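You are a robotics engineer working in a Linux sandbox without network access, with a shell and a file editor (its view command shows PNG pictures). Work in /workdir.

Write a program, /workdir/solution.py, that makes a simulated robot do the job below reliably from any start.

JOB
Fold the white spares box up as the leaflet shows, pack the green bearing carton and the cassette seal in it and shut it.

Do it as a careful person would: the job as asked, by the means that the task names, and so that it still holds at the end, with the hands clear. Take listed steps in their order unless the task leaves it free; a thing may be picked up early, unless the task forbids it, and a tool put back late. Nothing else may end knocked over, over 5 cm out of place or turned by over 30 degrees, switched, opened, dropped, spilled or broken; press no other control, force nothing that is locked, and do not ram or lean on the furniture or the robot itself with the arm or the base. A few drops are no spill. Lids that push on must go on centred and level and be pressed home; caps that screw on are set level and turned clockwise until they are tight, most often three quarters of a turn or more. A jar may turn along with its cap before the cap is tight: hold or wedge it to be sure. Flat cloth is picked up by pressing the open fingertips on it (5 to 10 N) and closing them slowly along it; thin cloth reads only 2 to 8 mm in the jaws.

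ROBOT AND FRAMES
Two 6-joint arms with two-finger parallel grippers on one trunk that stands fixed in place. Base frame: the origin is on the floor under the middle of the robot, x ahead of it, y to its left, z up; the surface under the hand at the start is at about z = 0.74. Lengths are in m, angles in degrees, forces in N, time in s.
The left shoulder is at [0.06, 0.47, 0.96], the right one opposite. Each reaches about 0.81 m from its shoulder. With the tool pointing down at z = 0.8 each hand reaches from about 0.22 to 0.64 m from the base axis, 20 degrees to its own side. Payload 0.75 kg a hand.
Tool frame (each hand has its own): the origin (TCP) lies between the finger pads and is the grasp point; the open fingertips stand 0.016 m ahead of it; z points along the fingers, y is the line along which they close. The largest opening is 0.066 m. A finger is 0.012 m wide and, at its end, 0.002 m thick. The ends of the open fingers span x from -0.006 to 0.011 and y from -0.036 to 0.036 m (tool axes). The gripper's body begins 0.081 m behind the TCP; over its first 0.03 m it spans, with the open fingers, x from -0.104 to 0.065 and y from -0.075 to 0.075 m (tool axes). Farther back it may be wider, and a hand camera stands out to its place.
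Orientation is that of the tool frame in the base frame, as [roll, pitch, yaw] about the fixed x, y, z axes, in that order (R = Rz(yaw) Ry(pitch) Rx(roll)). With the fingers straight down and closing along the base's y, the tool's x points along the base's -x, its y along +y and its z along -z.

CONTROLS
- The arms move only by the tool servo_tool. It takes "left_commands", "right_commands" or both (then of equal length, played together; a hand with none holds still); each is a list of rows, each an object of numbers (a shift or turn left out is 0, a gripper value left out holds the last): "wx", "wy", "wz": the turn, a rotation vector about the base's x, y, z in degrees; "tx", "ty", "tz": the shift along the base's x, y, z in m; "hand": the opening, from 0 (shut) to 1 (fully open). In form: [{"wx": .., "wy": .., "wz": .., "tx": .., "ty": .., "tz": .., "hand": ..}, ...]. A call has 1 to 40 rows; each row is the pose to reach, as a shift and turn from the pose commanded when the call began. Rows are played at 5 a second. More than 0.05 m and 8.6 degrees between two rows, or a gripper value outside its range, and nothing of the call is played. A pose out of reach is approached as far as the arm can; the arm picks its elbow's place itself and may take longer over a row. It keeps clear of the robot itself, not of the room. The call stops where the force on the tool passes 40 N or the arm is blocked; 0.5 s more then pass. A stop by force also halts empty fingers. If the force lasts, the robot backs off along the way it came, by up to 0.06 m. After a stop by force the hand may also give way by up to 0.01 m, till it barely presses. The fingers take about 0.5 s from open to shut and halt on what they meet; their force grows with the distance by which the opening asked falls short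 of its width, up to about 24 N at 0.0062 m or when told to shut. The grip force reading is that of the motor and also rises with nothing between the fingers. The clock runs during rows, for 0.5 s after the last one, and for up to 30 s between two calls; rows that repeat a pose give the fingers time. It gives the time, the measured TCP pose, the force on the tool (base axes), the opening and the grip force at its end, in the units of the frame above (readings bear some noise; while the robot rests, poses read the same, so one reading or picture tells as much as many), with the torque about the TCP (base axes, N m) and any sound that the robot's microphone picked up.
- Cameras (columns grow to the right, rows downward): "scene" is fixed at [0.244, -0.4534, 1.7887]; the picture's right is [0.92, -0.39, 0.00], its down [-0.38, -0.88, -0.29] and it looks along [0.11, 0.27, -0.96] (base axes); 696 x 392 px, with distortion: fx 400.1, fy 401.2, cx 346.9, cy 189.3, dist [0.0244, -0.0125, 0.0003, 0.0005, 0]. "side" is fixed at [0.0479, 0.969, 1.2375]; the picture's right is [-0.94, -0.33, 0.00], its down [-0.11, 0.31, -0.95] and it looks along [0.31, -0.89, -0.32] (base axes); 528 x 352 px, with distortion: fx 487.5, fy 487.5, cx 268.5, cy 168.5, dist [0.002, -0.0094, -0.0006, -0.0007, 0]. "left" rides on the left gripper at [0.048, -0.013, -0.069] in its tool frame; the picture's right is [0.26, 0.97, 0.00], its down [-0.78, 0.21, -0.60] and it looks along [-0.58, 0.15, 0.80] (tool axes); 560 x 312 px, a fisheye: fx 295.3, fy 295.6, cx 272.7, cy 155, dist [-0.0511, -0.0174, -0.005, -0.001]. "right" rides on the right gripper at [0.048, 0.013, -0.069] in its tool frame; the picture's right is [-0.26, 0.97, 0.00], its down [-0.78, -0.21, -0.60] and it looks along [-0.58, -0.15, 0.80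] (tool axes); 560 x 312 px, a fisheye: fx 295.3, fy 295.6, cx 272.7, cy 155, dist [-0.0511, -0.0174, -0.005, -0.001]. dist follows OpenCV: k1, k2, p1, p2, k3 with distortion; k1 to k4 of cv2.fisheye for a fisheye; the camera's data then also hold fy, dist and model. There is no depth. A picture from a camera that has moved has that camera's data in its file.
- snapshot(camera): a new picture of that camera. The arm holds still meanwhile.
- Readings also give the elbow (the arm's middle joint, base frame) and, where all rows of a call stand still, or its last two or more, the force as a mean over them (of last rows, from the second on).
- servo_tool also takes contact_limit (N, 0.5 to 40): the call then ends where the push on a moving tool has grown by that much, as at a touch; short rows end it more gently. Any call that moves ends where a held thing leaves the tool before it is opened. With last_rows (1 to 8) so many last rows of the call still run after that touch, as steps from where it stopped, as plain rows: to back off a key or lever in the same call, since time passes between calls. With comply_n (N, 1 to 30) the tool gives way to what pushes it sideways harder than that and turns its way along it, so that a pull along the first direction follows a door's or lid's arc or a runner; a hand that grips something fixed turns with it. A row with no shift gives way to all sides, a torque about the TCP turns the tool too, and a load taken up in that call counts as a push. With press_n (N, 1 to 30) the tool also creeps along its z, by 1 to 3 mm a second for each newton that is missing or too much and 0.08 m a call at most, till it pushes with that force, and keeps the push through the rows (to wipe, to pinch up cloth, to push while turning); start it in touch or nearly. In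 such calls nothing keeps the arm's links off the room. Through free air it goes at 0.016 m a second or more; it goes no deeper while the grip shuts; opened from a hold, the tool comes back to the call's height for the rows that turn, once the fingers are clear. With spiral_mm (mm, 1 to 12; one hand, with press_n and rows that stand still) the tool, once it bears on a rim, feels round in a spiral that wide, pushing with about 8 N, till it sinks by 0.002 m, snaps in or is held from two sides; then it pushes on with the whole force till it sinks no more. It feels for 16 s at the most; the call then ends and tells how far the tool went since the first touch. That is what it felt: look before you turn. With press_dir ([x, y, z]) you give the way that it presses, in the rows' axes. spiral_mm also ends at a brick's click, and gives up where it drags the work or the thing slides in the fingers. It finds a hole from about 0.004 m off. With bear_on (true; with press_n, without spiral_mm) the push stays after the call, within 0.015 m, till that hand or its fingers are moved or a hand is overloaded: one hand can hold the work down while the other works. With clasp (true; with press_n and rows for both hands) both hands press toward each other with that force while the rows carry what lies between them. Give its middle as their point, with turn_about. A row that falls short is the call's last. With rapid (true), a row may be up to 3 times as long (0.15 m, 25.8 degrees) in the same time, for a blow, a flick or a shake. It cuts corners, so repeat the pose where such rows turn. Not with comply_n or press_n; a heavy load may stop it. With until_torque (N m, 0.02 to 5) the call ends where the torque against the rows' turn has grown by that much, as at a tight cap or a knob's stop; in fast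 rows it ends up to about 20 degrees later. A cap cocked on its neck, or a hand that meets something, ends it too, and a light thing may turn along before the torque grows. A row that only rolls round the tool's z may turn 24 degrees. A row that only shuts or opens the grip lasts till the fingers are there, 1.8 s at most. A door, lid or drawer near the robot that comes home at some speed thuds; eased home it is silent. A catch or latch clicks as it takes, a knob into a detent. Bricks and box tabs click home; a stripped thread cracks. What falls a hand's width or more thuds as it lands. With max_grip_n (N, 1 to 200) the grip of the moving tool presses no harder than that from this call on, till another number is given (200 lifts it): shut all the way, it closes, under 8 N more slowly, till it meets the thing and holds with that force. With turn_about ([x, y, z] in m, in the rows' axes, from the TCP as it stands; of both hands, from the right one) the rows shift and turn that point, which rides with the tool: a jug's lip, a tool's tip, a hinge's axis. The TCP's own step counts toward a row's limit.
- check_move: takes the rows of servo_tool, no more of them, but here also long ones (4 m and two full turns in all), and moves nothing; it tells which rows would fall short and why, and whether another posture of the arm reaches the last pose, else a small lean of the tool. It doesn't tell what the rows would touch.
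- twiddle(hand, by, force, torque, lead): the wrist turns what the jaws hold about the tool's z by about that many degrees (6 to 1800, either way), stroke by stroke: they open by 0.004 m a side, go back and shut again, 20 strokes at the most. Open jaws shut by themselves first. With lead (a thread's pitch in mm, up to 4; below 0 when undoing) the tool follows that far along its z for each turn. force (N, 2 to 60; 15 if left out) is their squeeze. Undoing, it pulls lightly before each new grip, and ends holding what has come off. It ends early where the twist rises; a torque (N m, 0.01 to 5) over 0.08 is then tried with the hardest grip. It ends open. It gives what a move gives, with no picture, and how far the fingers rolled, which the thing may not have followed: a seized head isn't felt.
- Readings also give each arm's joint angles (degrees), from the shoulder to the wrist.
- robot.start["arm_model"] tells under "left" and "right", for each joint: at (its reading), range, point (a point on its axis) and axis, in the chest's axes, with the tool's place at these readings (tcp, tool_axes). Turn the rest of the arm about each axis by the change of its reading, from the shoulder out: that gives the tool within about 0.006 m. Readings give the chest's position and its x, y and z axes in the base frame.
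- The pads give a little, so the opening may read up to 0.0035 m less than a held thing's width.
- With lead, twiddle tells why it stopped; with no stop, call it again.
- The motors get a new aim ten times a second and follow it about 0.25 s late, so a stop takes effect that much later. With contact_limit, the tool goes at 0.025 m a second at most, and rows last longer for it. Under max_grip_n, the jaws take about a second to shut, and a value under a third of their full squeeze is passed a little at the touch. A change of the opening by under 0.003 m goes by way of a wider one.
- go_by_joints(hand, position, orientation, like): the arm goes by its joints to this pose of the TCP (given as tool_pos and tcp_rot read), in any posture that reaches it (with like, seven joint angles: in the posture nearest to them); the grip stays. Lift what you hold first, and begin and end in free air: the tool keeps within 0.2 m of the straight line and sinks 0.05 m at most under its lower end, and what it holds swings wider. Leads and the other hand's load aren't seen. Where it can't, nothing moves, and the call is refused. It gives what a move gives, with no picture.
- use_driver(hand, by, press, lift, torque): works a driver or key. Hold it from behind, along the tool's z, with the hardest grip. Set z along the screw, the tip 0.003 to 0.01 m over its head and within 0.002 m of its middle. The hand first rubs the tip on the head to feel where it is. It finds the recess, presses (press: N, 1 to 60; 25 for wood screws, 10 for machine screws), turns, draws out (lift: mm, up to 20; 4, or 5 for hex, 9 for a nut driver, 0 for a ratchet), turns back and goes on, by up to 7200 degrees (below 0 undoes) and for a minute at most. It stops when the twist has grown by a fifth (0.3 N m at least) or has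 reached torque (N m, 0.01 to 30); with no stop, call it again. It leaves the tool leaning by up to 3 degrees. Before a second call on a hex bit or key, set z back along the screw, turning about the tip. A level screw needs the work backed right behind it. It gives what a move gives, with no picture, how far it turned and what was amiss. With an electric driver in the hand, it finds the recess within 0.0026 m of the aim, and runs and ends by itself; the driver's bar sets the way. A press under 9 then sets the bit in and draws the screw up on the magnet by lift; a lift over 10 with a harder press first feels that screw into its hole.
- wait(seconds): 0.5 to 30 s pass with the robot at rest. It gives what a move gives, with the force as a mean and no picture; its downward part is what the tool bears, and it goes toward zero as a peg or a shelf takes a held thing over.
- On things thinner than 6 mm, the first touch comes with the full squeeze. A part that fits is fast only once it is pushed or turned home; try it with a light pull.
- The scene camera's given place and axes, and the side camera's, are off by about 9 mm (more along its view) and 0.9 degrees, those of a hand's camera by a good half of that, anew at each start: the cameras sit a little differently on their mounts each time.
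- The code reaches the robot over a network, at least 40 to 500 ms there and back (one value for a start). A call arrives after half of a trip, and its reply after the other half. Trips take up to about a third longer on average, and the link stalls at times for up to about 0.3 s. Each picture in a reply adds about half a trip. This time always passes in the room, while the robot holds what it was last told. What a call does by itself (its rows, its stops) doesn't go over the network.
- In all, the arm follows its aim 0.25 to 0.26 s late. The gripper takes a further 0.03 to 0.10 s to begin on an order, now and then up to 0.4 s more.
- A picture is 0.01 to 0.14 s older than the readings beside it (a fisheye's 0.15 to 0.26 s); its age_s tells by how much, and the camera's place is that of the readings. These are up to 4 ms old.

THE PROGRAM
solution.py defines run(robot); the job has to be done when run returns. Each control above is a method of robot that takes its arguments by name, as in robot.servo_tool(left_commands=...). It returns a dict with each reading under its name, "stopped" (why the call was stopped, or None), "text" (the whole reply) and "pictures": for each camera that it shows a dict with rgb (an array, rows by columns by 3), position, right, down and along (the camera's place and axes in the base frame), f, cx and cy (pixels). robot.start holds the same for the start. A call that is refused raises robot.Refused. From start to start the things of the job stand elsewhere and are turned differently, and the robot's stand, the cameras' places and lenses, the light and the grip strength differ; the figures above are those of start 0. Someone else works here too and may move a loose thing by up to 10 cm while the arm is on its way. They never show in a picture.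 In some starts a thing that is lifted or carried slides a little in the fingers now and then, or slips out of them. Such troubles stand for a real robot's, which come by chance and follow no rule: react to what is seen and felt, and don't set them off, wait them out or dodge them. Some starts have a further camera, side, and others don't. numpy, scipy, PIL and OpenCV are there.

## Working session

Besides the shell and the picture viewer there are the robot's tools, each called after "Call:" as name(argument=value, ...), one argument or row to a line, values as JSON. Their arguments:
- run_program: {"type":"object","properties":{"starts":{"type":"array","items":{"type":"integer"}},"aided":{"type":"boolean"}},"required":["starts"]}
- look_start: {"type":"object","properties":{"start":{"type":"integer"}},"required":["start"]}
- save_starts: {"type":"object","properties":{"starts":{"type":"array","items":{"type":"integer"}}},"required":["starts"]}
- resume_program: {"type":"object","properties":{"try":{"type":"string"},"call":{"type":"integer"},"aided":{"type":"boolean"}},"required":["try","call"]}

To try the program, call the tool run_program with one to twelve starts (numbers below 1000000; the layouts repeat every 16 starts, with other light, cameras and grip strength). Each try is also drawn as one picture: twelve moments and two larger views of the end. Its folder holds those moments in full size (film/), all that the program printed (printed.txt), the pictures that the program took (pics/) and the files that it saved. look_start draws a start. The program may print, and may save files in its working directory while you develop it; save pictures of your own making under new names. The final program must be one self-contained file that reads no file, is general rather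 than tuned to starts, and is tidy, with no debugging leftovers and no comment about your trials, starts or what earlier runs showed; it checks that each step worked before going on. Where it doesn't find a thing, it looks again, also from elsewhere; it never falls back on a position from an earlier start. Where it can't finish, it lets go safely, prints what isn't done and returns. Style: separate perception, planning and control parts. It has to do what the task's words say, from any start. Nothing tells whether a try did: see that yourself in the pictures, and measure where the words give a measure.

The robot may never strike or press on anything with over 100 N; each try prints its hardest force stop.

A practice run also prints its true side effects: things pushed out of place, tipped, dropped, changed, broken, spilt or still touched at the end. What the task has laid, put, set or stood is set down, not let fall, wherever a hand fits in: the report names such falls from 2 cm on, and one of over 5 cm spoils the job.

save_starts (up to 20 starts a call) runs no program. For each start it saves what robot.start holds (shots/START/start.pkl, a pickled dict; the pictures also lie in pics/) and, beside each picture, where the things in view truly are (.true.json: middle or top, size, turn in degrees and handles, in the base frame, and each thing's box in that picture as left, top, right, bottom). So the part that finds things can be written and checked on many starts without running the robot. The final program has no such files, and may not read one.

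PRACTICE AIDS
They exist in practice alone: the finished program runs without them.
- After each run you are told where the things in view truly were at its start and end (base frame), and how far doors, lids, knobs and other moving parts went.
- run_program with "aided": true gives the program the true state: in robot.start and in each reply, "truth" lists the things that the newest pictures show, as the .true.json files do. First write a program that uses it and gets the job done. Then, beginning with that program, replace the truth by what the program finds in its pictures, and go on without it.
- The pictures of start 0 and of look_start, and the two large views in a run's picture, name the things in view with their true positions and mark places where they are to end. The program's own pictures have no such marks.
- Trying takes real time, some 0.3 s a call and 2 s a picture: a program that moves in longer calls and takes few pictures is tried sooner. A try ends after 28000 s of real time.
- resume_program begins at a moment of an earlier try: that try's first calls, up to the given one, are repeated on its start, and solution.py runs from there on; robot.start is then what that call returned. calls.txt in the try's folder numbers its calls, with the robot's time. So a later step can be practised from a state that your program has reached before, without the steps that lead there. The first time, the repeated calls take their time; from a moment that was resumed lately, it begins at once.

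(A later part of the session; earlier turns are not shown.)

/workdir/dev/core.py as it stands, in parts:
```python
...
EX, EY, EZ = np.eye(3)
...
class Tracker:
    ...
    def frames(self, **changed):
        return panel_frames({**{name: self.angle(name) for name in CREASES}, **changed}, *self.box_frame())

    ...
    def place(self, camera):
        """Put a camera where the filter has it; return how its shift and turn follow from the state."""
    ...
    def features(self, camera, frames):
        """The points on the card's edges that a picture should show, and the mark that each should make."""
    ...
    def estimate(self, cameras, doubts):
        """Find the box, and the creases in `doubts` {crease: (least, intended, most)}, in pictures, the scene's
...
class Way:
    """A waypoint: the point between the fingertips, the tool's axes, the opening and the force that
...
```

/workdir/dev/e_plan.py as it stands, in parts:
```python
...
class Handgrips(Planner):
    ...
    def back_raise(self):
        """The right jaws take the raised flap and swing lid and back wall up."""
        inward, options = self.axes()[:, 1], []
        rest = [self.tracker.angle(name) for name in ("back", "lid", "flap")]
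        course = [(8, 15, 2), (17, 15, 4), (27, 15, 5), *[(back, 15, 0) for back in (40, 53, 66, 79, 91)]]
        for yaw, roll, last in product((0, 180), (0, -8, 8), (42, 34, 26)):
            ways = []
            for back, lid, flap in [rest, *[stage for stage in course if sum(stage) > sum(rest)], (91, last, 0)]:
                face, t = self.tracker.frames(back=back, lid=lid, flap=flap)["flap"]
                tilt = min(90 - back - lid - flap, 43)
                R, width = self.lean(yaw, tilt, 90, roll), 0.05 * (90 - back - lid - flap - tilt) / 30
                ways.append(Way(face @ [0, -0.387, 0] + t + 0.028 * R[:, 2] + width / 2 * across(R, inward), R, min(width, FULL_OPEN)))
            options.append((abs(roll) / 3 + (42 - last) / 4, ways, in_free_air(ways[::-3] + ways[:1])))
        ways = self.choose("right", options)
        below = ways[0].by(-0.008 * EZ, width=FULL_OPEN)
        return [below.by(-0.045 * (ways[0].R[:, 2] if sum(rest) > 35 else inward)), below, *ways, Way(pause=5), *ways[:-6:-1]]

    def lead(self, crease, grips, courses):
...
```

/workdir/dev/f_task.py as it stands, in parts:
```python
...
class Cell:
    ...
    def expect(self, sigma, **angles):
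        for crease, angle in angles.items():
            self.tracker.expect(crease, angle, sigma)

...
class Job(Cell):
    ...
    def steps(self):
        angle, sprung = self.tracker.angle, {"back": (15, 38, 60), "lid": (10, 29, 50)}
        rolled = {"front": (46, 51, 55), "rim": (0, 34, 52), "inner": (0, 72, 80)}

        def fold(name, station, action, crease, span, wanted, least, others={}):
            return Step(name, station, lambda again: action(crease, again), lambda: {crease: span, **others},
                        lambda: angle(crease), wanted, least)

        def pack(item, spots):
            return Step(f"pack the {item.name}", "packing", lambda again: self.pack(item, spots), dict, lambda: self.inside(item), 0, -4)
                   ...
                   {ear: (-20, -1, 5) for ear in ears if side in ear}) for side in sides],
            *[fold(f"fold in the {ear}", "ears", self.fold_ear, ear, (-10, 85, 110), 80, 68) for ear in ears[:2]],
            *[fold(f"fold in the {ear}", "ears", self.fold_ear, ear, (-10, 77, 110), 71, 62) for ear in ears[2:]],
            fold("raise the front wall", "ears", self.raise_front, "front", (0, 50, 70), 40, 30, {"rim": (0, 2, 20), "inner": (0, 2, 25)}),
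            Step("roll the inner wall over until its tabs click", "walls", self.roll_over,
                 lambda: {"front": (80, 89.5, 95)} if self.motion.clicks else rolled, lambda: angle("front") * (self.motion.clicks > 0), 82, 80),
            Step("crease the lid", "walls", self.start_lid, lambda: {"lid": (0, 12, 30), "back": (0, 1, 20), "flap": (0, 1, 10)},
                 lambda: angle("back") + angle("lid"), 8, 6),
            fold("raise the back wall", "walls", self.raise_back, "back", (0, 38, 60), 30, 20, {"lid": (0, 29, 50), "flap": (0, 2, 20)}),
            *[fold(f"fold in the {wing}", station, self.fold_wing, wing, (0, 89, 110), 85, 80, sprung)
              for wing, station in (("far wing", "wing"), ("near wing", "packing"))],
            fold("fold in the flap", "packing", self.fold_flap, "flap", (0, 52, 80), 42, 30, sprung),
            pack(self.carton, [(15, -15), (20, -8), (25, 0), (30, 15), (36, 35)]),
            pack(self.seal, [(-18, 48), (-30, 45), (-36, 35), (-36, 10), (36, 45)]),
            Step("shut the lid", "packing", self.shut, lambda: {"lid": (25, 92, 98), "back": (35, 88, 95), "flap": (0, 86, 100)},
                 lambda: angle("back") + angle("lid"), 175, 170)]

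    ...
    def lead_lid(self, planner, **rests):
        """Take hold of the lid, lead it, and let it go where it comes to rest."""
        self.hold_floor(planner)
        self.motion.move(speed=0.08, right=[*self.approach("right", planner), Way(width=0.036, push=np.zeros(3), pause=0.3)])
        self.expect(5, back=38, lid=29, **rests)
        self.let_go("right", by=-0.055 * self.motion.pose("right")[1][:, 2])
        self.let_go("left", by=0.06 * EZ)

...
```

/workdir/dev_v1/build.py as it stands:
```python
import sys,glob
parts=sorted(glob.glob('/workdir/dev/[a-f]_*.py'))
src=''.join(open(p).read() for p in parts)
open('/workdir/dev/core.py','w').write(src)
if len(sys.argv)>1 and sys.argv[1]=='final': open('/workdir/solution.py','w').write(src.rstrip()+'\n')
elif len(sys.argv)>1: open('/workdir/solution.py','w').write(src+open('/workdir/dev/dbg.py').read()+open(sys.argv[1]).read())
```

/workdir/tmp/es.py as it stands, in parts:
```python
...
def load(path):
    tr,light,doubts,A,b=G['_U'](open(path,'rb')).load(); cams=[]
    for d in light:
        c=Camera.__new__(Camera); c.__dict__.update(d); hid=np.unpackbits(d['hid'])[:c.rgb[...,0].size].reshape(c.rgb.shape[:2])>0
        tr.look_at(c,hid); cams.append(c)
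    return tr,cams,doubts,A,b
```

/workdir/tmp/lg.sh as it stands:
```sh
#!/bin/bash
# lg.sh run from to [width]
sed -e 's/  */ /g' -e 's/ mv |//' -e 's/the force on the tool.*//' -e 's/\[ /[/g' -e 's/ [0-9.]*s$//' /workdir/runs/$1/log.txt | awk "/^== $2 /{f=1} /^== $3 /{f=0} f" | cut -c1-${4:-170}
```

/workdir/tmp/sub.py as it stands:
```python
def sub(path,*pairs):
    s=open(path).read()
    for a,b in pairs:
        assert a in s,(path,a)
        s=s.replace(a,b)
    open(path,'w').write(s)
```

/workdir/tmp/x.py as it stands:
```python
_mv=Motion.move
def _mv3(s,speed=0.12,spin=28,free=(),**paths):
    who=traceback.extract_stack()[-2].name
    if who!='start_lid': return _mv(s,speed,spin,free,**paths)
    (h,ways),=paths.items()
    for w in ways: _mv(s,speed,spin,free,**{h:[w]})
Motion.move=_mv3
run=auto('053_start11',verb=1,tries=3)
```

```bash
cd /workdir/tmp && python - <<'E'
from sub import sub
sub('../dev/e_plan.py',('''below, *ways, Way(pause=5), *ways[:-6:-1]]''','''below, *ways,
                Way(push=3 * EZ, pause=5), Way(push=np.zeros(3)), *ways[:-6:-1]]'''),('product((0, 180), (0, -8, 8), (42, 34, 26))','product((0, 180), (0, -8, 8), (34, 26))'),('(42 - last) / 4','(34 - last) / 4'))
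sub('../dev/f_task.py',('"back", (0, 38, 60), 30, 20, {"lid": (0, 29, 50)','"back", (0, 36, 60), 27, 20, {"lid": (0, 20, 50)'),
 ('{"back": (15, 38, 60), "lid": (10, 29, 50)}','{"back": (15, 37, 55), "lid": (8, 20, 40)}'),('self.expect(5, back=38, lid=29, **rests)','self.expect(5, back=37, lid=20, **rests)'))
E
cd .. && echo "run=auto('058_start11',verb=1,tries=3)" > tmp/x.py && python dev/build.py tmp/x.py && sed -n 1,330p dev/c_percept.py | grep -n "^def \|^class \|    def " ; sed -n 330,530p dev/c_percept.py
```

```text
11:def profiles(image, pixels, normal, offsets):
16:def peaks(score, offsets):
27:def strength(camera, pixels, normal, mark, reach):
36:        def at(step):
46:def share(edges, crease=None):
53:def top_view(camera, image, z, cell=0.004):
60:def find_table_edge(camera):
68:def find_tray(camera):
80:class Item:
85:    def __init__(self, name, size, height, square):
91:    def block(self):
94:    def likeness(self, camera):
104:    def cover(self, camera, place, corner, shape, grow=1.0):
106:        def filled(scale, levels):
114:    def find(self, camera, limits, within=np.inf):
130:            def match(place):
147:class Tracker:
150:    def __init__(self, arms):
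162:    def reset(self):
168:    def __getitem__(self, name):
171:    def angle(self, crease):
174:    def spread(self, name):
177:    def forget(self, index, value, sigma):
182:    def expect(self, crease, angle, sigma):
185:    def lively(self):
189:    def loosen(self, shift, twist, bend=0.0):
195:    def box_frame(self):
199:    def frames(self, **changed):
204:    def kinship(self, hand, tcp, R):
209:    def tool_pose(self, hand, q):
214:    def tip_pose(self, hand, q):
218:    def joints_for(self, hand, tip, R):
227:    def take_in(self, name, picture):
248:    def look_at(self, camera, hidden):
258:    def place(self, camera):
277:    def hidden(self, camera):
310:    def fit(self, measure, reaches):
324:    def fit_fingers(self, camera):
                a, b, inside = (np.array([x, s * (500 * camera.width + y), z]) / 1000 for x, y, z in (a, b, (0, 5, 0)))
                rows += [(a + (b - a) * u, unit(b - a), unit(a + (b - a) * u - inside))
                         for u in (np.arange(n) + 1.2) / (n + 1.4)]
        edge = [np.array(column) for column in zip(*rows)]

        def outline():
            self.place(camera)
            tcp, R = self.tool_pose(hand, camera.q)
            points = tcp + edge[0] @ R.T
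            return (R, points, *camera.normals(points, edge[1] @ R.T, edge[2] @ R.T))

        def measure(reach):
            R, points, pixels, normal = outline()
            offsets = np.arange(-reach - 1.5, reach + 1.6, 0.5)
            light = np.exp(profiles(camera.plain, pixels, normal, offsets))
            error, height = peaks((light[:, 4:] - light[:, :-4]) / light[:, :-4] ** 0.5, offsets[2:-2])
            slope, H = -camera.gradient(points, normal), np.zeros((len(points), len(self.x)))
            H[:, self.at[hand + " mount"]] = np.c_[slope @ R, RAD * np.cross(points - camera.place, slope) @ R]
            return error / max(0.6, reach / 4), H / max(0.6, reach / 4), 1.0 * (height > 1.5)

        _, _, pixels, normal = outline()
        shifts = np.mgrid[-40:41:2, -40:41:2].reshape(2, -1).T
        dark = np.minimum(camera.plain, np.percentile(camera.plain, 8) + 0.9)
        spots = [(pixels + k * normal + shifts[:, None]).round().astype(int) for k in (5, -5)]
        outer, inner = (dark[s[..., 1].clip(0, len(dark) - 1), s[..., 0]] for s in spots)
        shift = shifts[(outer - inner).sum(1).argmax()]
        x0, information = self.x.copy(), np.linalg.inv(self.P)
        index = self.at[hand + " mount"][:3]
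        slide = -(camera.axes[:, :2] @ (shift / camera.focal) * 0.095) @ self.tool_pose(hand, camera.q)[1]
        self.x[index] += slide
        self.P[index, index] += 0.004 ** 2
        share = self.fit(measure, (12, 8, 5, 3, 2)).mean()
        if share < 0.6:
            self.x, self.P = x0, np.linalg.inv(information)
        return share

    def features(self, camera, frames):
        """The points on the card's edges that a picture should show, and the mark that each should make."""
        Rs, ts = (np.array([frame[i] for frame in frames.values()]) for i in (0, 1))
        points, tangents, outward = (np.einsum("nij,nj->ni", Rs[F_PANEL], a) for a in (F_POINT, F_TANGENT, F_NORMAL))
        points, face, parent = points + ts[F_PANEL], Rs[F_PANEL, :, 2], Rs[F_PARENT, :, 2]
        distance = np.linalg.norm(points - camera.place, axis=1)
        sight, scale = (points - camera.place) / distance[:, None], camera.focal[0] / distance
        facing = -(face * sight).sum(1)
        ridge = F_CUT & (-(outward * sight).sum(1) * CARD * scale > (1.0 if camera.fisheye else 0.55))
        flat = ~F_CUT & ((face * parent).sum(1) > 0.985)
        bent = ~F_CUT & ~flat
        outward[bent] = unit(0.2 * outward[bent] - face[bent] - parent[bent])
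        points += np.where(bent[:, None], outward, face * (np.sign(facing) * ~ridge)[:, None]) * CARD / 2
        pixels, normal = camera.normals(points, tangents, outward)
        seen = (pixels > 3).all(1) & (pixels < np.array(camera.light.shape[::-1]) - 4).all(1) & (sight @ camera.axes[:, 2] > 0.4)
        seen &= (ridge | bent | (np.abs(facing) > 0.15)) & (np.abs((tangents * sight).sum(1)) < 0.85)
        k = np.nonzero(seen)[0]
        if not len(k):
            return k, points[k], pixels[k], normal[k], k
        reach, hit = first_hit(frames, camera.place, sight[k])
        beside = camera.rays(pixels[k] + np.clip(0.003 * scale[k], 2.5, 8)[:, None] * normal[k])
        before_table = np.isinf(first_hit(frames, camera.place, beside)[0])
        on_table = camera.place[0] + beside[:, 0] * (TABLE_Z - camera.place[2]) / beside[:, 2] > self.table_edge
        lit = ~bent[k] & (face[k, 2] * np.sign(facing[k]) > 0.7)
        mark = np.select([ridge[k], flat[k], before_table & lit, before_table & on_table], [RIDGE, GROOVE, BRIGHT, WARM], -1)
        keep = (mark >= 0) & ((reach > distance[k] - 0.006) | (hit == F_PANEL[k]))
        k = k[keep]
        return k, points[k], pixels[k], normal[k], mark[keep]

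    def in_pixels(self, camera, length):
        """About how many pixels a length on the box takes up."""
        distance = np.linalg.norm(self["box"][:3] - camera.place)
        return length * camera.focal[0] / (min(distance, 0.2) if camera.fisheye else distance)

    def measure_box(self, camera, reach, chosen):
        """Find each edge within `reach` of where it should be."""
        A, frames = self.place(camera), self.frames()
        index, points, pixels, normal, mark = self.features(camera, frames)
        span = max(self.in_pixels(camera, reach), 2.5)
        offsets, score = strength(camera, pixels, normal, mark, span + 0.5)
        error, height = peaks(score * np.exp(-0.5 * (offsets / span) ** 2), offsets)
        slope = camera.gradient(points, normal)
        H = -np.c_[slope, np.cross(points - camera.place, slope)] @ A
        H[:, :6] += np.c_[slope, RAD * np.cross(points - self["box"][:3], slope)]
        for name in CREASES:
            R, t = frames[name]
            lever = np.cross(points - R @ PANELS[name].pivot - t, slope) @ (R @ PANELS[name].axis)
            H[:, self.at[name][0]] = RAD * lever * F_MOVED_BY[name][index]
        weight = np.clip(1.5 * height - 0.5, 0, 1) * np.array([1, 1, 0.5, 0.5 * (reach < 0.006)])[mark]
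        clear, scatter = ~np.isnan(score[:, len(offsets) // 2]) & chosen[index], max(0.6, span / 4)
        camera.marks = index[clear], pixels[clear], mark[clear]
        return error[clear] / scatter, H[clear] / scatter, weight[clear]

    def fit_box(self, cameras, reach, without=()):
        """Fit the box to pictures; return the edge points that should show, and which of them do."""
        chosen = ~np.any([F_MOVED_BY[name] for name in without] + [F_PANEL < 0], 0)

        def measure(reach):
            return map(np.concatenate, zip(*[self.measure_box(camera, reach, chosen) for camera in cameras]))

        agree = self.fit(measure, [r for r in np.geomspace(0.04, 0.004, 9) if r <= reach] + [0.003, 0.003])
        for camera in cameras:
            self.place(camera)
        index, mark = (np.concatenate([camera.marks[i] for camera in cameras]) for i in (0, 2))
        self.agree = agree
        return index[mark != GROOVE], agree[mark != GROOVE]

    def score(self, cameras, slack, **angles):
        """The evidence for a shape of the box: edges that show count for it, edges that are missing against it."""
        frames, total = self.frames(**angles), 0.0
        for camera in cameras:
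            _, _, pixels, normal, mark = self.features(camera, frames)
            span = self.in_pixels(camera, slack)
            offsets, score = strength(camera, *(a[mark != GROOVE] for a in (pixels, normal, mark)), span)
            shown = (np.clip(score, 0, 1) * (1 - 0.4 * (offsets / (span + 0.5)) ** 2)).max(1)
            total += np.nansum(shown - 0.45)
        return total

    def trial(self, cameras, reach, guess, without=()):
        """Fit from a guess {index in the state: value}; return score, state and edges, and change nothing."""
        kept = self.x.copy(), self.P.copy()
        self.x[list(guess)] = list(guess.values())
        edges = self.fit_box(cameras, reach, without)
        result = (self.score(cameras, 0.002), self.x, self.P, edges)
        self.x, self.P = kept
        for camera in cameras:
            self.place(camera)
        return result

    def search_table(self, camera, turns):
        """The place on the table where the box's silhouette, turned by one of `turns`, fits the scene picture best."""
        (light, xs, ys), warm = top_view(camera, camera.light, TABLE_Z), top_view(camera, camera.warm, TABLE_Z)[0]
        table = (xs > self.table_edge)[:, None] & (xs < 0.7)[:, None] & (ys > -0.7) & (ys < 0.3)
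        card = (np.clip((light - np.nanpercentile(light[table], 35)) / 0.4, 0, 1) +
                np.clip((warm - np.nanpercentile(warm[table], 35)) / 0.04, 0, 1) * (xs > self.table_edge)[:, None])
        card, best = np.nan_to_num(card - 0.9).astype(np.float32), (-np.inf,)
        middle, frames, cell = self["box"][:3], self.frames(), xs[1] - xs[0]
        for twist in turns:
            shape = np.zeros((241, 241), np.uint8)
            for name, (R, t) in frames.items():
                corners = (PANELS[name].outline @ R.T + t - middle) @ rot_z(twist).T + middle - camera.place
                shadow = camera.place + corners * ((TABLE_Z - camera.place[2]) / corners[:, 2:]) - middle
                cv2.fillConvexPoly(shape, (shadow[:, 1::-1] / cell + 120).round().astype(np.int32), 1)
            inner, outer = (change(shape, np.ones((9, 9), np.uint8)) for change in (cv2.erode, cv2.dilate))
            pattern = 2.0 * shape - 0.8 * inner - outer
            score = cv2.filter2D(card, -1, pattern.astype(np.float32), borderType=cv2.BORDER_CONSTANT)[xs < 0.64]
            i, j = np.unravel_index(score.argmax(), score.shape)
            best = max(best, (score[i, j], xs[i], ys[j], wrap(self["box"][5] + twist)))
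        return np.array(best[1:])

    def find_blank(self, camera):
        """Find the table's edge and the flat blank in the scene picture; return the share of its edges that show."""
        self.table_edge = find_table_edge(camera)
        self.x[PLACE] = 0.43, -0.15, 0
        self.forget(PLACE, self.search_table(camera, np.arange(-180, 180, 3)), [0.1, 0.1, 20])
        return share(self.fit_box([camera], 0.02))

    def search_folds(self, cameras, doubts):
        """The likeliest few sets of angles for the creases in `doubts`."""
        random, names = np.random.default_rng(0), list(doubts)
        low, intended, high = np.array(list(doubts.values()), float).T
        kept = [[self.angle(name) for name in names], intended]
        for slack, count, part in ((0.009, 18, 0.0), (0.006, 10, 0.15), (0.004, 8, 0.06)):
            shape = (count * len(names), len(names))
            samples = np.array(kept)[random.integers(len(kept), size=shape[0])]
            fresh = samples + random.normal(0, part * (high - low), shape) if part else np.where(
                random.random(shape) < 0.3 * (len(names) > 1), samples, random.uniform(low, high, shape))
            samples = np.r_[kept, np.clip(fresh, low, high)]
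            scores = [self.score(cameras, slack, **dict(zip(names, sample))) for sample in samples]
            kept = samples[np.argsort(scores)[::-1][:4]]
        return [{self.at[name][0]: angle for name, angle in zip(names, sample)} for sample in kept[:3]]

    def estimate(self, cameras, doubts):
        """Find the box, and the creases in `doubts` {crease: (least, intended, most)}, in pictures, the scene's
        first; return the edges as `fit_box` does."""
        def best_of(results):
            return max(results, key=lambda result: result[0])

        for name, (least, _, most) in doubts.items():
            self.expect(name, self.angle(name), (most - least) / 10)
        placed = self.trial(cameras[:1], 0.017, {}, doubts)
        if share(placed[3]) < 0.65:
            guess = dict(zip(PLACE, self.search_table(cameras[0], np.arange(-48, 49, 3))))
            placed = best_of([placed, self.trial(cameras[:1], 0.013, guess, doubts)])
        self.x[PLACE] = placed[1][PLACE]
        best = self.trial(cameras, 0.013 if doubts else 0.008, {})
        if doubts and min(share(best[3], name) for name in doubts) < 0.75:
            best = best_of([best] + [self.trial(cameras, 0.008, guess) for guess in self.search_folds(cameras, doubts)])
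        self.x, self.P = best[1:3]
        for camera in cameras:
            self.place(camera)
        return self.recheck(cameras, best[3])

    def recheck(self, cameras, edges):
        """Where a folded crease fits badly, see whether another angle fits much better."""
        for name in self.lively():
            if share(edges, name) < 0.55:
                angles = self.angle(name) + np.arange(-21, 22, 3)
                scores = [self.score(cameras, 0.003, **{name: angle}) for angle in angles]
                if max(scores) > scores[7] + 10:
                    self.expect(name, angles[np.argmax(scores)], 3)
                    edges = self.fit_box(cameras, 0.006)
        return edges
```

Call:
resume_program(
  try="058_start11",
  call=531,
  aided=true,
)

```text
start 11: the program ran to its end; ended at 1740 s after 134 calls; force stops 1, the hardest at 40 N; side effects: none; picture: runs/059_start11/film.png
truly, at the start (base frame, m): white spares box middle [0.476, -0.253, 0.741], turned 171.0 degrees; green bearing carton middle [0.411, 0.088, 0.754], turned -12.0 degrees; white spares box inside top [0.475, -0.254, 0.743], turned 171.0 degrees; cassette seal middle [0.436, 0.18, 0.752], turned 165.0 degrees; white spares box back wall middle [0.455, -0.378, 0.741], turned to -0.0 degrees (shut 90.0, open 0.0); white spares box right side middle [0.356, -0.233, 0.741], turned to 0.0 degrees (shut 90.0, open 0.0); white spares box right back ear middle [0.335, -0.357, 0.741], turned to 0.0 degrees (shut 90.0, open 0.0); white spares box left side middle [0.596, -0.273, 0.741], turned to 0.0 degrees (shut 90.0, open 0.0); white spares box left back ear middle [0.575, -0.397, 0.741], turned to 0.0 degrees (shut 90.0, open 0.0); white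 spares box lid middle [0.435, -0.498, 0.741], turned to 0.0 degrees (shut 90.0, open 0.0); white spares box front wall middle [0.496, -0.128, 0.741], turned to -0.0 degrees (shut 90.0, open 0.0); blue order tray middle [0.423, 0.134, 0.746], turned -15.0 degrees; white spares box right lid wing middle [0.324, -0.483, 0.741], turned to 0.0 degrees (shut 90.0, open 0.0); white spares box right front ear middle [0.377, -0.107, 0.741], turned to -0.0 degrees (shut 90.0, open 0.0); white spares box wall top middle [0.501, -0.1, 0.741], turned to -0.0 degrees (shut 90.0, open 0.0); white spares box left lid wing middle [0.545, -0.519, 0.741], turned to 0.0 degrees (shut 90.0, open 0.0)
truly, at the end (base frame, m): white spares box middle [0.346, -0.12, 0.741], turned -160.0 degrees; green bearing carton middle [0.36, -0.126, 0.753], turned -55.0 degrees; white spares box inside top [0.346, -0.121, 0.743], turned -160.0 degrees; cassette seal middle [0.308, -0.08, 0.751], turned 131.0 degrees; teal t-shirt middle [0.423, 0.452, 0.794], its own corners (two of the hem, then the upper outer ends) [[0.483, 0.459, 0.746], [0.472, 0.485, 0.745], [0.504, 0.453, 0.758], [0.461, 0.548, 0.783]], the middle of its top edge [0.403, 0.502, 0.848], 10% lying open; grey laundry tote middle [0.53, 0.44, 0.782], turned 180.0 degrees; white spares box right back ear middle [0.315, -0.236, 0.767], turned to 89.6 degrees (shut 90.0, open 0.0); white spares box back wall middle [0.381, -0.216, 0.767], turned to 87.6 degrees (shut 90.0, open 0.0); red t-shirt middle [0.64, 0.431, 0.796], its own corners (two of the hem, then the upper outer ends) [[0.701, 0.368, 0.745], [0.694, 0.415, 0.746], [0.643, 0.55, 0.745], [0.736, 0.431, 0.745]], the middle of its top edge [0.634, 0.498, 0.817], 12%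 lying open
truly, parts that move: white spares box back wall turns from 90 (shut) to 0 (open) degrees: -0 at the start, -1.1 to 90.5 on the way, 87.6 at the end; white spares box right side turns from 90 (shut) to 0 (open) degrees: 0 at the start, 0 to 89.6 on the way, 89.6 at the end; white spares box right back ear turns from 90 (shut) to 0 (open) degrees: 0 at the start, 0 to 90.1 on the way, 89.6 at the end; white spares box left side turns from 90 (shut) to 0 (open) degrees: 0 at the start, 0 to 89.6 on the way, 89.6 at the end; white spares box left back ear turns from 90 (shut) to 0 (open) degrees: 0 at the start, 0 to 90.1 on the way, 89.6 at the end; white spares box lid turns from 90 (shut) to 0 (open) degrees: 0 at the start, -0.2 to 94.4 on the way, 94.4 at the end; white spares box front wall turns from 90 (shut) to 0 (open) degrees: -0 at the start, -0 to 92.2 on the way, 89.4 at the end; white spares box right lid wing turns from 90 (shut) to 0 (open) degrees: 0 at the start, 0 to 146.7 on the way, 87.9 at the end
END call 665 t 1740.2 {'front': 88, 'rim': 82, 'inner': 97, 'back': 82, 'lid': 97, 'flap': 98, 'far': 89, 'ffe': 90, 'fbe': 82, 'fw'
```

```bash
cd /workdir && tmp/lg.sh 059_start11 13 99 170
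```

```text
== 13 fold in the near wing: call 531 t=1371.60
 534 est s0.68/184 r0.66/58 box [361. -124.3 -3. ] err [-4. -0.3 0. ] back=37~1.7T31 lid=11~2.0T17
 537 r [97 -20 18] e[-0.5 -0.4 -1.6] F[10 7 0] w2 back=31 far=89 fbe=86 ffe=90 fw=90 front=89 inner=92 lid=17 near=89 nbe=86 rim=87 [364 -123 742 -3 1]
 538 r [84 6 18] e[1.8 -1.6 -1.7] F[-3 -3 2] w2 [350 -134 743 19 1]
 539 r [98 -21 18] e[0.5 -0.7 -2. ] F[-8 -6 2] w30 [350 -135 741 19 0]
 542 est s0.70/298 box [344.6 -134.8 19.8] err [-5.4 0.2 0.8] back=37~1.6T30 lid=10~1.8T17 fw=95~1.0T89
 542 bearing carton by scene: True q0.71 [0.4092 0.0891 -11. ] true ([0.411, 0.088, 0.754], -12.0)
 542 cassette seal by scene: True q0.74 [0.4304 0.1793 0. ] true ([0.436, 0.18, 0.752], 165.0)
 545 est s0.68/241 l0.75/55 box [345.1 -134.5 19.7] err [-4.9 0.5 0.7] back=37~1.3T30 lid=9~1.4T17
 551 l [-12 27 3] e[1.1 1.5 -1.3] F[3 -8 18] w0 flap=-4 nfe=90 [351 -136 741 19 0]
 555 est s0.71/247 r0.90/96 box [344.7 -133.5 19.7] err [-5.3 0.5 0.7] back=36~1.1T30
 559 r [-92 -195 181] e[0. 0.5 -0.1] F[8 4 0] w36 back=34 lid=19 nw=88 [350 -132 741 19 0]
 564 est s0.75/322 box [343.3 -130.5 19.9] err [-5.7 -0.5 0.9] back=37~2.1(0.66)T34 lid=15~2.4(0.64)T18 fw=95~1.3T89 nw=86~1.1(0.71)T87
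== 14 fold in the flap: call 565 t=1469.10
 568 est s0.74/259 l0.88/56 box [343.7 -130.2 19.8] err [-5.3 -0.2 0.8]
 571 l [-6 25 4] e[0.4 -1. 0.2] F[4 -9 18] w0 [348 -130 741 19 0]
 575 est s0.77/247 r0.98/110 box [342.3 -126.6 19.7] err [-4.7 0.4 0.7]
 579 r [-28 -168 240] e[1.6 -1.7 0.6] F[4 8 0] w36 back=48 flap=54 lid=22 [348 -125 741 20 0]
 584 est s0.88/332 box [341.4 -122.7 20.2] err [-5.6 0.3 0.2] back=39~2.1(0.90)T38 lid=20~2.4(0.92)T19 flap=46~1.5(0.94)T54 fw=96~1.5T89
 586 est s0.87/331 r0.80/232 box [341.1 -122.3 20.3] err [-5.9 0.7 0.3] back=38~1.7(0.82)T38 lid=21~2.1(0.82)T19 flap=47~1.5(0.76)T54 fw=96~1.1T89
 589 est s0.88/331 r0.97/70 box [341.2 -122.1 20.3] err [-5.8 0.9 0.3] back=38~1.6(0.92)T38 lid=21~2.0(0.94)T19 flap=48~1.4(0.97)T54 fw=96~0.9T89
== 15 pack the bearing carton: call 590 t=1560.20
 592 bearing carton by left: True q0.70 [0.403 0.0849 -13. ] true ([0.411, 0.088, 0.754], -12.0)
 595 est s0.88/331 l0.05/22 box [341.3 -121.7 20.3] err [-5.7 1.3 0.3] flap=47~1.1T54
 595 bearing carton by left: True q0.67 [0.4064 0.0881 -12. ] true ([0.411, 0.088, 0.754], -12.0)
 597 l [140 171 11] e[1.6 -0.1 1.3] F[-4 6 4] w55 back=38 lid=19 [347 -123 741 20 0]
 598 l [139 174 66] e[0.8 2.2 -3. ] F[1 0 -8] w55 [347 -123 741 20 0]
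 599 l [15 -18 72] e[-1. 2.2 -2.5] F[-7 14 1] w55 [347 -123 741 20 0]
 601 est s0.85/267 l0.78/67 box [341.5 -121.1 20.2] err [-5.5 1.9 0.2] fw=96~0.9T89
 602 l [13 -21 8] e[-3. 0.3 -0.5] F[-4 7 8] w66 [349 -123 741 20 0]
 604 bearing carton by left: True q0.41 [0.3718 -0.1489 12. ] true ([0.363, -0.13, 0.753], -55.0)
 607 est s0.86/332 box [342.9 -122.2 20.2] err [-6.1 0.8 0.2] flap=47~1.3T54 fw=97~1.4T89
 607 bearing carton by scene: True q0.80 [0.3593 -0.1283 34. ] true ([0.363, -0.13, 0.753], -55.0)
== 16 pack the cassette seal: call 608 t=1599.00
 610 cassette seal by left: True q0.92 [0.4312 0.177 0. ] true ([0.436, 0.18, 0.752], 165.0)
 613 est s0.87/332 l0.71/7 box [342.9 -122.4 20.2] err [-6.1 0.6 0.2] flap=47~1.0T54
 613 cassette seal by left: True q0.92 [0.4328 0.1794 0. ] true ([0.436, 0.18, 0.752], 165.0)
 615 l [193 249 8] e[1.2 1.2 -0. ] F[0 -1 6] w51 [349 -123 741 20 0]
 616 l [193 249 36] e[1.2 1.9 -1.4] F[0 0 -6] w51 [349 -123 741 20 0]
 617 l [-19 43 73] e[-0.8 0.3 0.3] F[-5 12 1] w51 [349 -123 741 20 0]
 619 est s0.89/280 l0.79/53 box [343.4 -121.6 20. ] err [-5.6 1.4 -0. ]
 620 l [-24 43 5] e[-5.6 1.4 -1.8] F[-1 0 8] w66 [350 -124 741 19 0]
 622 cassette seal by left: True q0.96 [0.3088 -0.0827 0. ] true ([0.313, -0.083, 0.751], 130.0)
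 624 est s0.86/334 box [344.8 -122.8 19.9] err [-5.2 1.2 0.9] flap=47~1.3T54 fw=97~1.4T89
== 17 shut the lid: call 625 t=1636.20
 front_stop left room 1 tilt 24 to -90 br 0 tip [0. 132. 30.] flap:1(b10) joints:10(b0) (0.0s)
 628 est s0.86/328 l0.62/61 box [344.9 -122.6 19.9] err [-5.1 1.4 0.9] flap=47~1.0T54
 630 l [1 131 31] e[0.8 -1.2 0.6] F[-4 9 4] w60 [351 -126 741 19 0]
 633 est s0.75/275 r0.63/35 box [346.1 -126. 19.8] err [-4.9 1. 0.8] flap=47~1.1T54 fw=97~1.0T89
 635 r [2 -93 56] e[1.6 -5. -0.4] F[5 -3 -2] w52 back=90 fbe=90 lid=52 nbe=90 [351 -127 741 20 0]
 641 est s0.76/135 l0.78/58 box [345.5 -123.6 19.6] err [-1.5 -2.6 0.6] lid=56~1.1(0.87)T52 flap=47~1.1T54 fbe=82~1.4T90 fw=97~1.2T89 nbe=83~1.5T90
 643 l [0 61 158] e[0.1 2.6 -8.1] F[-4 5 1] w58 | r [-1 -86 58] e[-1.7 4.7 0.9] F[2 0 -4] w52 flap=65 [347 -120 741 19 0]
 644 l [1 75 122] e[0.8 1.2 -0.1] F[9 -12 -1] w58 | r [-2 -84 58] e[-2.5 7.3 1.3] F[3 1 -4] w52 flap=70 lid=63 [347 -120 741 19 0]
 645 l [1 71 103] e[1.1 -0.8 1.3] F[8 -10 -1] w48 | r [-2 -81 59] e[-1.9 9.9 2.6] F[5 -2 -6] w53 flap=90 lid=68 [347 -121 741 19 0]
 646 l [2 69 92] e[1.9 -0.2 0.8] F[5 -6 -1] w40 | r [-2 -81 60] e[-1.7 10.1 2.9] F[4 -3 -4] w54 flap=114 lid=74 [347 -121 741 20 0]
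 647 l [1 71 79] e[1.4 -0. -0.1] F[4 -4 -4] w42 | r [-1 -81 60] e[-1.7 10. 3. ] F[3 -4 -3] w53 back=89 lid=79 [346 -120 742 20 0]
 648 l [1 73 67] e[1.4 -0.9 -0.3] F[0 1 3] w47 | r [-2 -79 60] e[-1.8 11.6 3.6] F[3 -2 -3] w53 flap=109 lid=81 [346 -119 742 20 0]
 649 l [3 82 66] e[2.6 1.8 -3.2] F[-6 9 2] w48 | r [-3 -83 59] e[-2.7 8.2 2.4] F[4 0 -2] w52 back=87 flap=91 lid=86 [346 -120 741 20 0]
 650 l [1 89 59] e[1.2 2.3 -2.1] F[9 -10 -3] w60 | r [-2 -83 59] e[-2.6 8.2 2.5] F[2 1 -2] w52 lid=88 [345 -120 741 20 0]
 651 l [1 90 40] e[1.3 2.7 -3.5] F[2 -2 4] w60 | r [-2 -83 59] e[-2.6 8.2 2.4] F[3 2 -2] w52 flap=86 lid=94 [345 -120 741 20 0]
 653 l [2 91 38] e[1.6 3.4 -5.3] F[1 -1 10] w60 [345 -120 741 20 0]
 659 est s0.78/216 box [341.2 -119.6 20.6] err [-4.8 0.4 0.6] back=84~2.3(0.82)T88 lid=86~2.9(0.81) flap=70~2.4(0.77) nbe=83~2.5T90
 659 bearing carton by scene: False q0.35 [0.3607 -0.1293 36. ] true ([0.36, -0.126, 0.753], -55.0)
 659 cassette seal by scene: False q0.35 [0.3071 -0.0835 0. ] true ([0.308, -0.08, 0.751], 131.0)
 661 est s0.72/217 r0.70/124 box [340.9 -119. 20.7] err [-5.1 1. 0.7] back=82~1.7(0.71)T88 lid=93~1.8(0.71) flap=86~10.0(0.00) nbe=83~2.5T90
 664 est s0.65/216 r0.65/131 box [340.6 -118.5 20.7] err [-5.4 1.5 0.7] back=82~1.4(0.54)T88 lid=97~1.3(0.48) flap=98~10.0(0.86) nbe=83~2.5T90
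END call 665 t 1740.2 {'front': 88, 'rim': 82, 'inner': 97, 'back': 82, 'lid': 97, 'flap': 98, 'far': 89, 'ffe': 90, 'fbe': 82, 'fw': 97, 'near': 89, 'nfe': 90, 'nbe': 83
```

View /workdir/runs/059_start11/film.png

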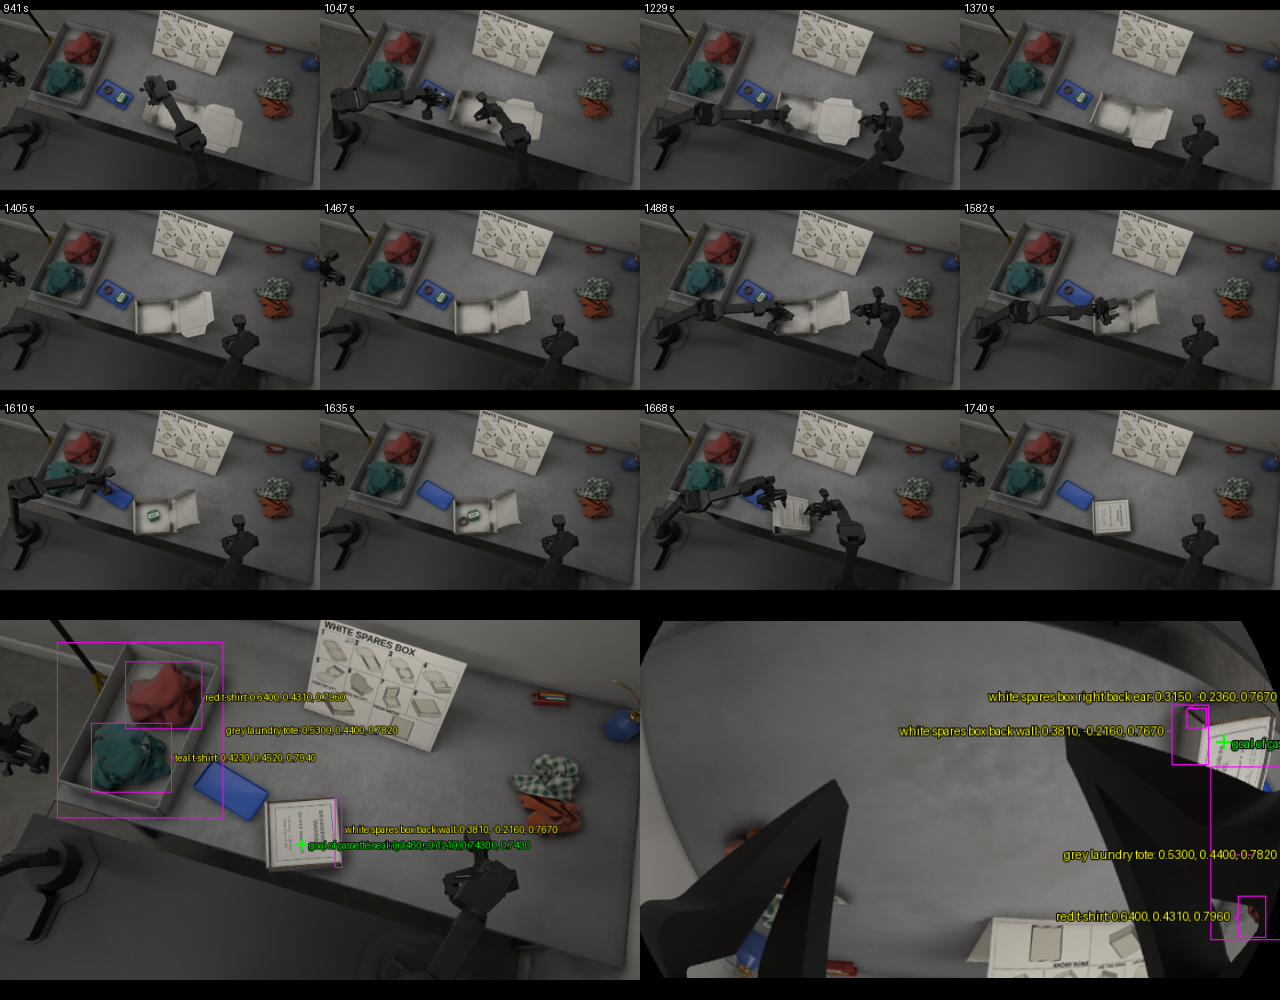

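```bash
cd /workdir && cat tmp/es.py; ls runs/059_start11 runs/059_start11/pics | head -80 | tr '\n' ' '; cat dev/b_box.py
```

```text
"""load(es file) -> tracker, cameras, doubts, true angles, true box"""
import sys,types,pickle,os,glob,numpy as np
mod=types.ModuleType('solx'); sys.modules['solx']=mod; G=mod.__dict__
exec(compile(open('/workdir/dev/core.py').read()+open('/workdir/dev/dbg.py').read(),'solution.py','exec'),G)
globals().update({k:v for k,v in G.items() if k[0]!='_' and k!='print'})
def load(path):
    tr,light,doubts,A,b=G['_U'](open(path,'rb')).load(); cams=[]
    for d in light:
        c=Camera.__new__(Camera); c.__dict__.update(d); hid=np.unpackbits(d['hid'])[:c.rgb[...,0].size].reshape(c.rgb.shape[:2])>0
        tr.look_at(c,hid); cams.append(c)
    return tr,cams,doubts,A,b
runs/059_start11: calls.txt ck_13.pkl ck_14.pkl ck_15.pkl ck_16.pkl ck_17.pkl ck_end.pkl es_534.pkl es_542.pkl es_545.pkl es_555.pkl es_564.pkl es_568.pkl es_575.pkl es_584.pkl es_586.pkl es_589.pkl es_595.pkl es_601.pkl es_607.pkl es_613.pkl es_619.pkl es_624.pkl es_628.pkl es_633.pkl es_641.pkl es_659.pkl es_661.pkl es_664.pkl film film.png lags.pkl log.txt pics printed.txt solution.py  runs/059_start11/pics: 593_scene.json 593_scene.png 594_right.json 594_right.png 602_scene.json 602_scene.png 604_scene.json 604_scene.png 605_left.json 605_left.png 614_scene.json 614_scene.png 615_right.json 615_right.png 624_scene.json 624_scene.png 627_scene.json 627_scene.png 628_left.json 628_left.png 634_scene.json 634_scene.png 635_right.json 635_right.png 644_scene.json 644_scene.png 646_right.json 646_right.png 649_right.json 649_right.png 652_left.json 652_left.png 654_scene.json 654_scene.png 655_left.json 655_left.png 660_scene.json 660_scene.png 661_left.json 661_left.png 664_left.json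 # ======================================================================================
# The box: panels and creases. Box frame: origin in the middle of the floor panel, x to the far
# side wall, y to the double front wall, z up from the middle of the card.
# ======================================================================================

CARD = 0.0027


class Panel:
    """A convex piece of the blank (mm), hinged to its parent along the first side of its outline."""

    def __init__(self, parent, pivot, axis, outline):
        self.parent = parent
        self.pivot = np.array([*pivot, 0.0]) / 1000
        self.axis = np.array([*axis, 0.0])
        self.outline = np.c_[np.array(outline) / 1000, np.zeros(len(outline))]
        self.sides = np.roll(self.outline, -1, 0) - self.outline
        normals = unit(np.cross(self.sides, EZ))
        self.normals = normals * np.sign(((self.outline - self.outline.mean(0)) * normals).sum(1))[:, None]
        self.limits = (self.normals * self.outline).sum(1)


def make_panels():
    def band(parent, y0, y1, half0, half1, sense):
        return Panel(parent, (0, y0), (sense, 0), [(-half0, y0), (half0, y0), (half1, y1), (-half1, y1)])

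    panels = {"floor": band(None, -101.5, 101.5, 96.5, 96.5, 1),
              "front": band("floor", 101.5, 152, 97, 97, 1),
              "rim": band("front", 152, 158, 94, 94, 1),
              "inner": band("rim", 158, 205.5, 94, 91.5, 1),
              "back": band("floor", -101.5, -152, 96.5, 96.5, -1),
              "lid": band("back", -152, -344, 92, 92, -1),
              "flap": band("lid", -344, -387, 86, 76, -1)}
    for s, side in ((1, "far"), (-1, "near")):
        def mirrored(points):
            return [(s * x, y) for x, y in points]
        panels[side] = Panel("floor", (s * 96.5, 0), (0, -s),
                             mirrored([(96.5, -98), (96.5, 98), (146.5, 98), (146.5, -98)]))
        for e, end in ((1, "front"), (-1, "back")):
            ear = [(99.5, 98), (144.5, 98), (144.5, 135), (135, 157), (99.5, 157)]
            panels[f"{side} {end} ear"] = Panel(side, (0, e * 98), (e, 0), mirrored([(x, e * y) for x, y in ear]))
        wing = [(92, -338), (92, -160), (103, -163), (114, -171), (125, -186), (134, -206), (134, -323)]
        panels[f"{side} wing"] = Panel("lid", (s * 92, 0), (0, -s), mirrored(wing))
    return panels


PANELS = make_panels()
CREASES = [name for name in PANELS if name != "floor"]


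def panel_frames(angles, R=np.eye(3), t=np.zeros(3)):
    """For each panel the rotation and shift that take it from the flat blank to its folded place."""
    frames = {"floor": (R, t)}
    for name in CREASES:
        panel = PANELS[name]
        R0, t0 = frames[panel.parent]
        fold = turn(panel.axis, angles.get(name, 0.0))
        frames[name] = (R0 @ fold, t0 + R0 @ (panel.pivot - fold @ panel.pivot))
    return frames


def first_hit(frames, origin, directions):
    """Distance along each ray to the nearest panel (inf where there is none), and that panel's number."""
    nearest, which = np.full(len(directions), np.inf), np.full(len(directions), -1)
    for number, (name, (R, t)) in enumerate(frames.items()):
        o, d = (origin - t) @ R, directions @ R
        reach = -o[2] / np.where(np.abs(d[:, 2]) < 1e-9, 1e-9, d[:, 2])
        spot = o + d * reach[:, None]
        hit = (reach > 0) & (reach < nearest) & (spot @ PANELS[name].normals.T <= PANELS[name].limits).all(1)
        nearest[hit], which[hit] = reach[hit], number
    return nearest, which


def make_features():
    """Points on the blank's edges, creases and slots: panel, its parent, cut or not, place, direction, normal."""
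    rows = []

    def add(name, kind, start, side, normal):
        length = np.linalg.norm(side)
        for u in np.arange(0.004, length - 0.002, 0.005):
            rows.append((name, kind, start + side * u / length, side / length, normal))

    for name in CREASES:
        panel = PANELS[name]
        for i, (start, side, normal) in enumerate(zip(panel.outline, panel.sides, panel.normals)):
            carries_child = i == 2 and name in ("front", "rim", "back") or name == "lid" or (
                name in ("far", "near") and i != 2)
            if i == 0 or not carries_child:
                add(name, "crease" if i == 0 else "cut", start, side, normal)
    for s in (-1, 1):
        add("floor", "slot", np.array([s * 0.035, 0.094, 0]), EX * s * 0.036, EY)
    names, kinds, points, tangents, normals = map(np.array, zip(*rows))
    tabs = (names == "inner") & (normals[:, 1] > 0.9) & (np.abs(np.abs(points[:, 0]) - 0.053) < 0.017)
    points[tabs, 1] += 0.0025
    own, parents = (np.array([list(PANELS).index(name) for name in column])
                    for column in (names, [PANELS[name].parent or name for name in names]))
    return own, parents, kinds == "cut", points, tangents, normals


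F_PANEL, F_PARENT, F_CUT, F_POINT, F_TANGENT, F_NORMAL = make_features()


def carried_by(crease):
    """Names of the panels that turn with a crease."""
    names = [crease]
    for name in CREASES:
        if PANELS[name].parent in names:
            names.append(name)
    return names


F_MOVED_BY = {name: np.isin(np.array(list(PANELS))[F_PANEL], carried_by(name)) for name in CREASES}
```

```bash
cd /workdir/tmp && cat > ov.py <<'E'
from es import *
import sys,cv2
def draw(tr,cam,angles,scale,crop=True):
    tr.place(cam); fr=tr.frames(**angles)
    im=cv2.resize(np.clip(cam.rgb[...,::-1]*1.5,0,255).astype(np.uint8),None,fx=scale,fy=scale,interpolation=cv2.INTER_CUBIC)
    k,p,px,n,m=tr.features(cam,fr)
    for u,mm in zip(px,m): cv2.circle(im,tuple(((u+.5)*scale-.5).round().astype(int)),1,[(0,255,0),(255,255,0),(255,0,0),(0,255,255)][mm],-1)
    if crop:
        lo=np.maximum((px.min(0)-15)*scale,0).astype(int); hi=((px.max(0)+15)*scale).astype(int); im=im[lo[1]:hi[1],lo[0]:hi[0]]
    return im
def tile(ims,cols):
    h=max(i.shape[0] for i in ims); w=max(i.shape[1] for i in ims)
    ims=[np.pad(i,((0,h-i.shape[0]),(0,w-i.shape[1]),(0,0))) for i in ims]; ims+=[ims[0]*0]*(-len(ims)%cols)
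    return np.vstack([np.hstack(ims[i:i+cols]) for i in range(0,len(ims),cols)])
if __name__=='__main__':
    ims=[]
    for f in sys.argv[1:]:
        tr,cams,doubts,A,b=load('/workdir/runs/'+f); tr.estimate(cams,doubts)
        A={'lid':94.4,**A}
        c=cams[-1]; s=2 if c.fisheye else 4
        ims+=[draw(tr,c,{},s),draw(tr,c,A,s)]
    cv2.imwrite('ov.png',tile(ims,2))
E
python ov.py 059_start11/es_659.pkl 059_start11/es_661.pkl 059_start11/es_584.pkl
```

```text
(no output)
```

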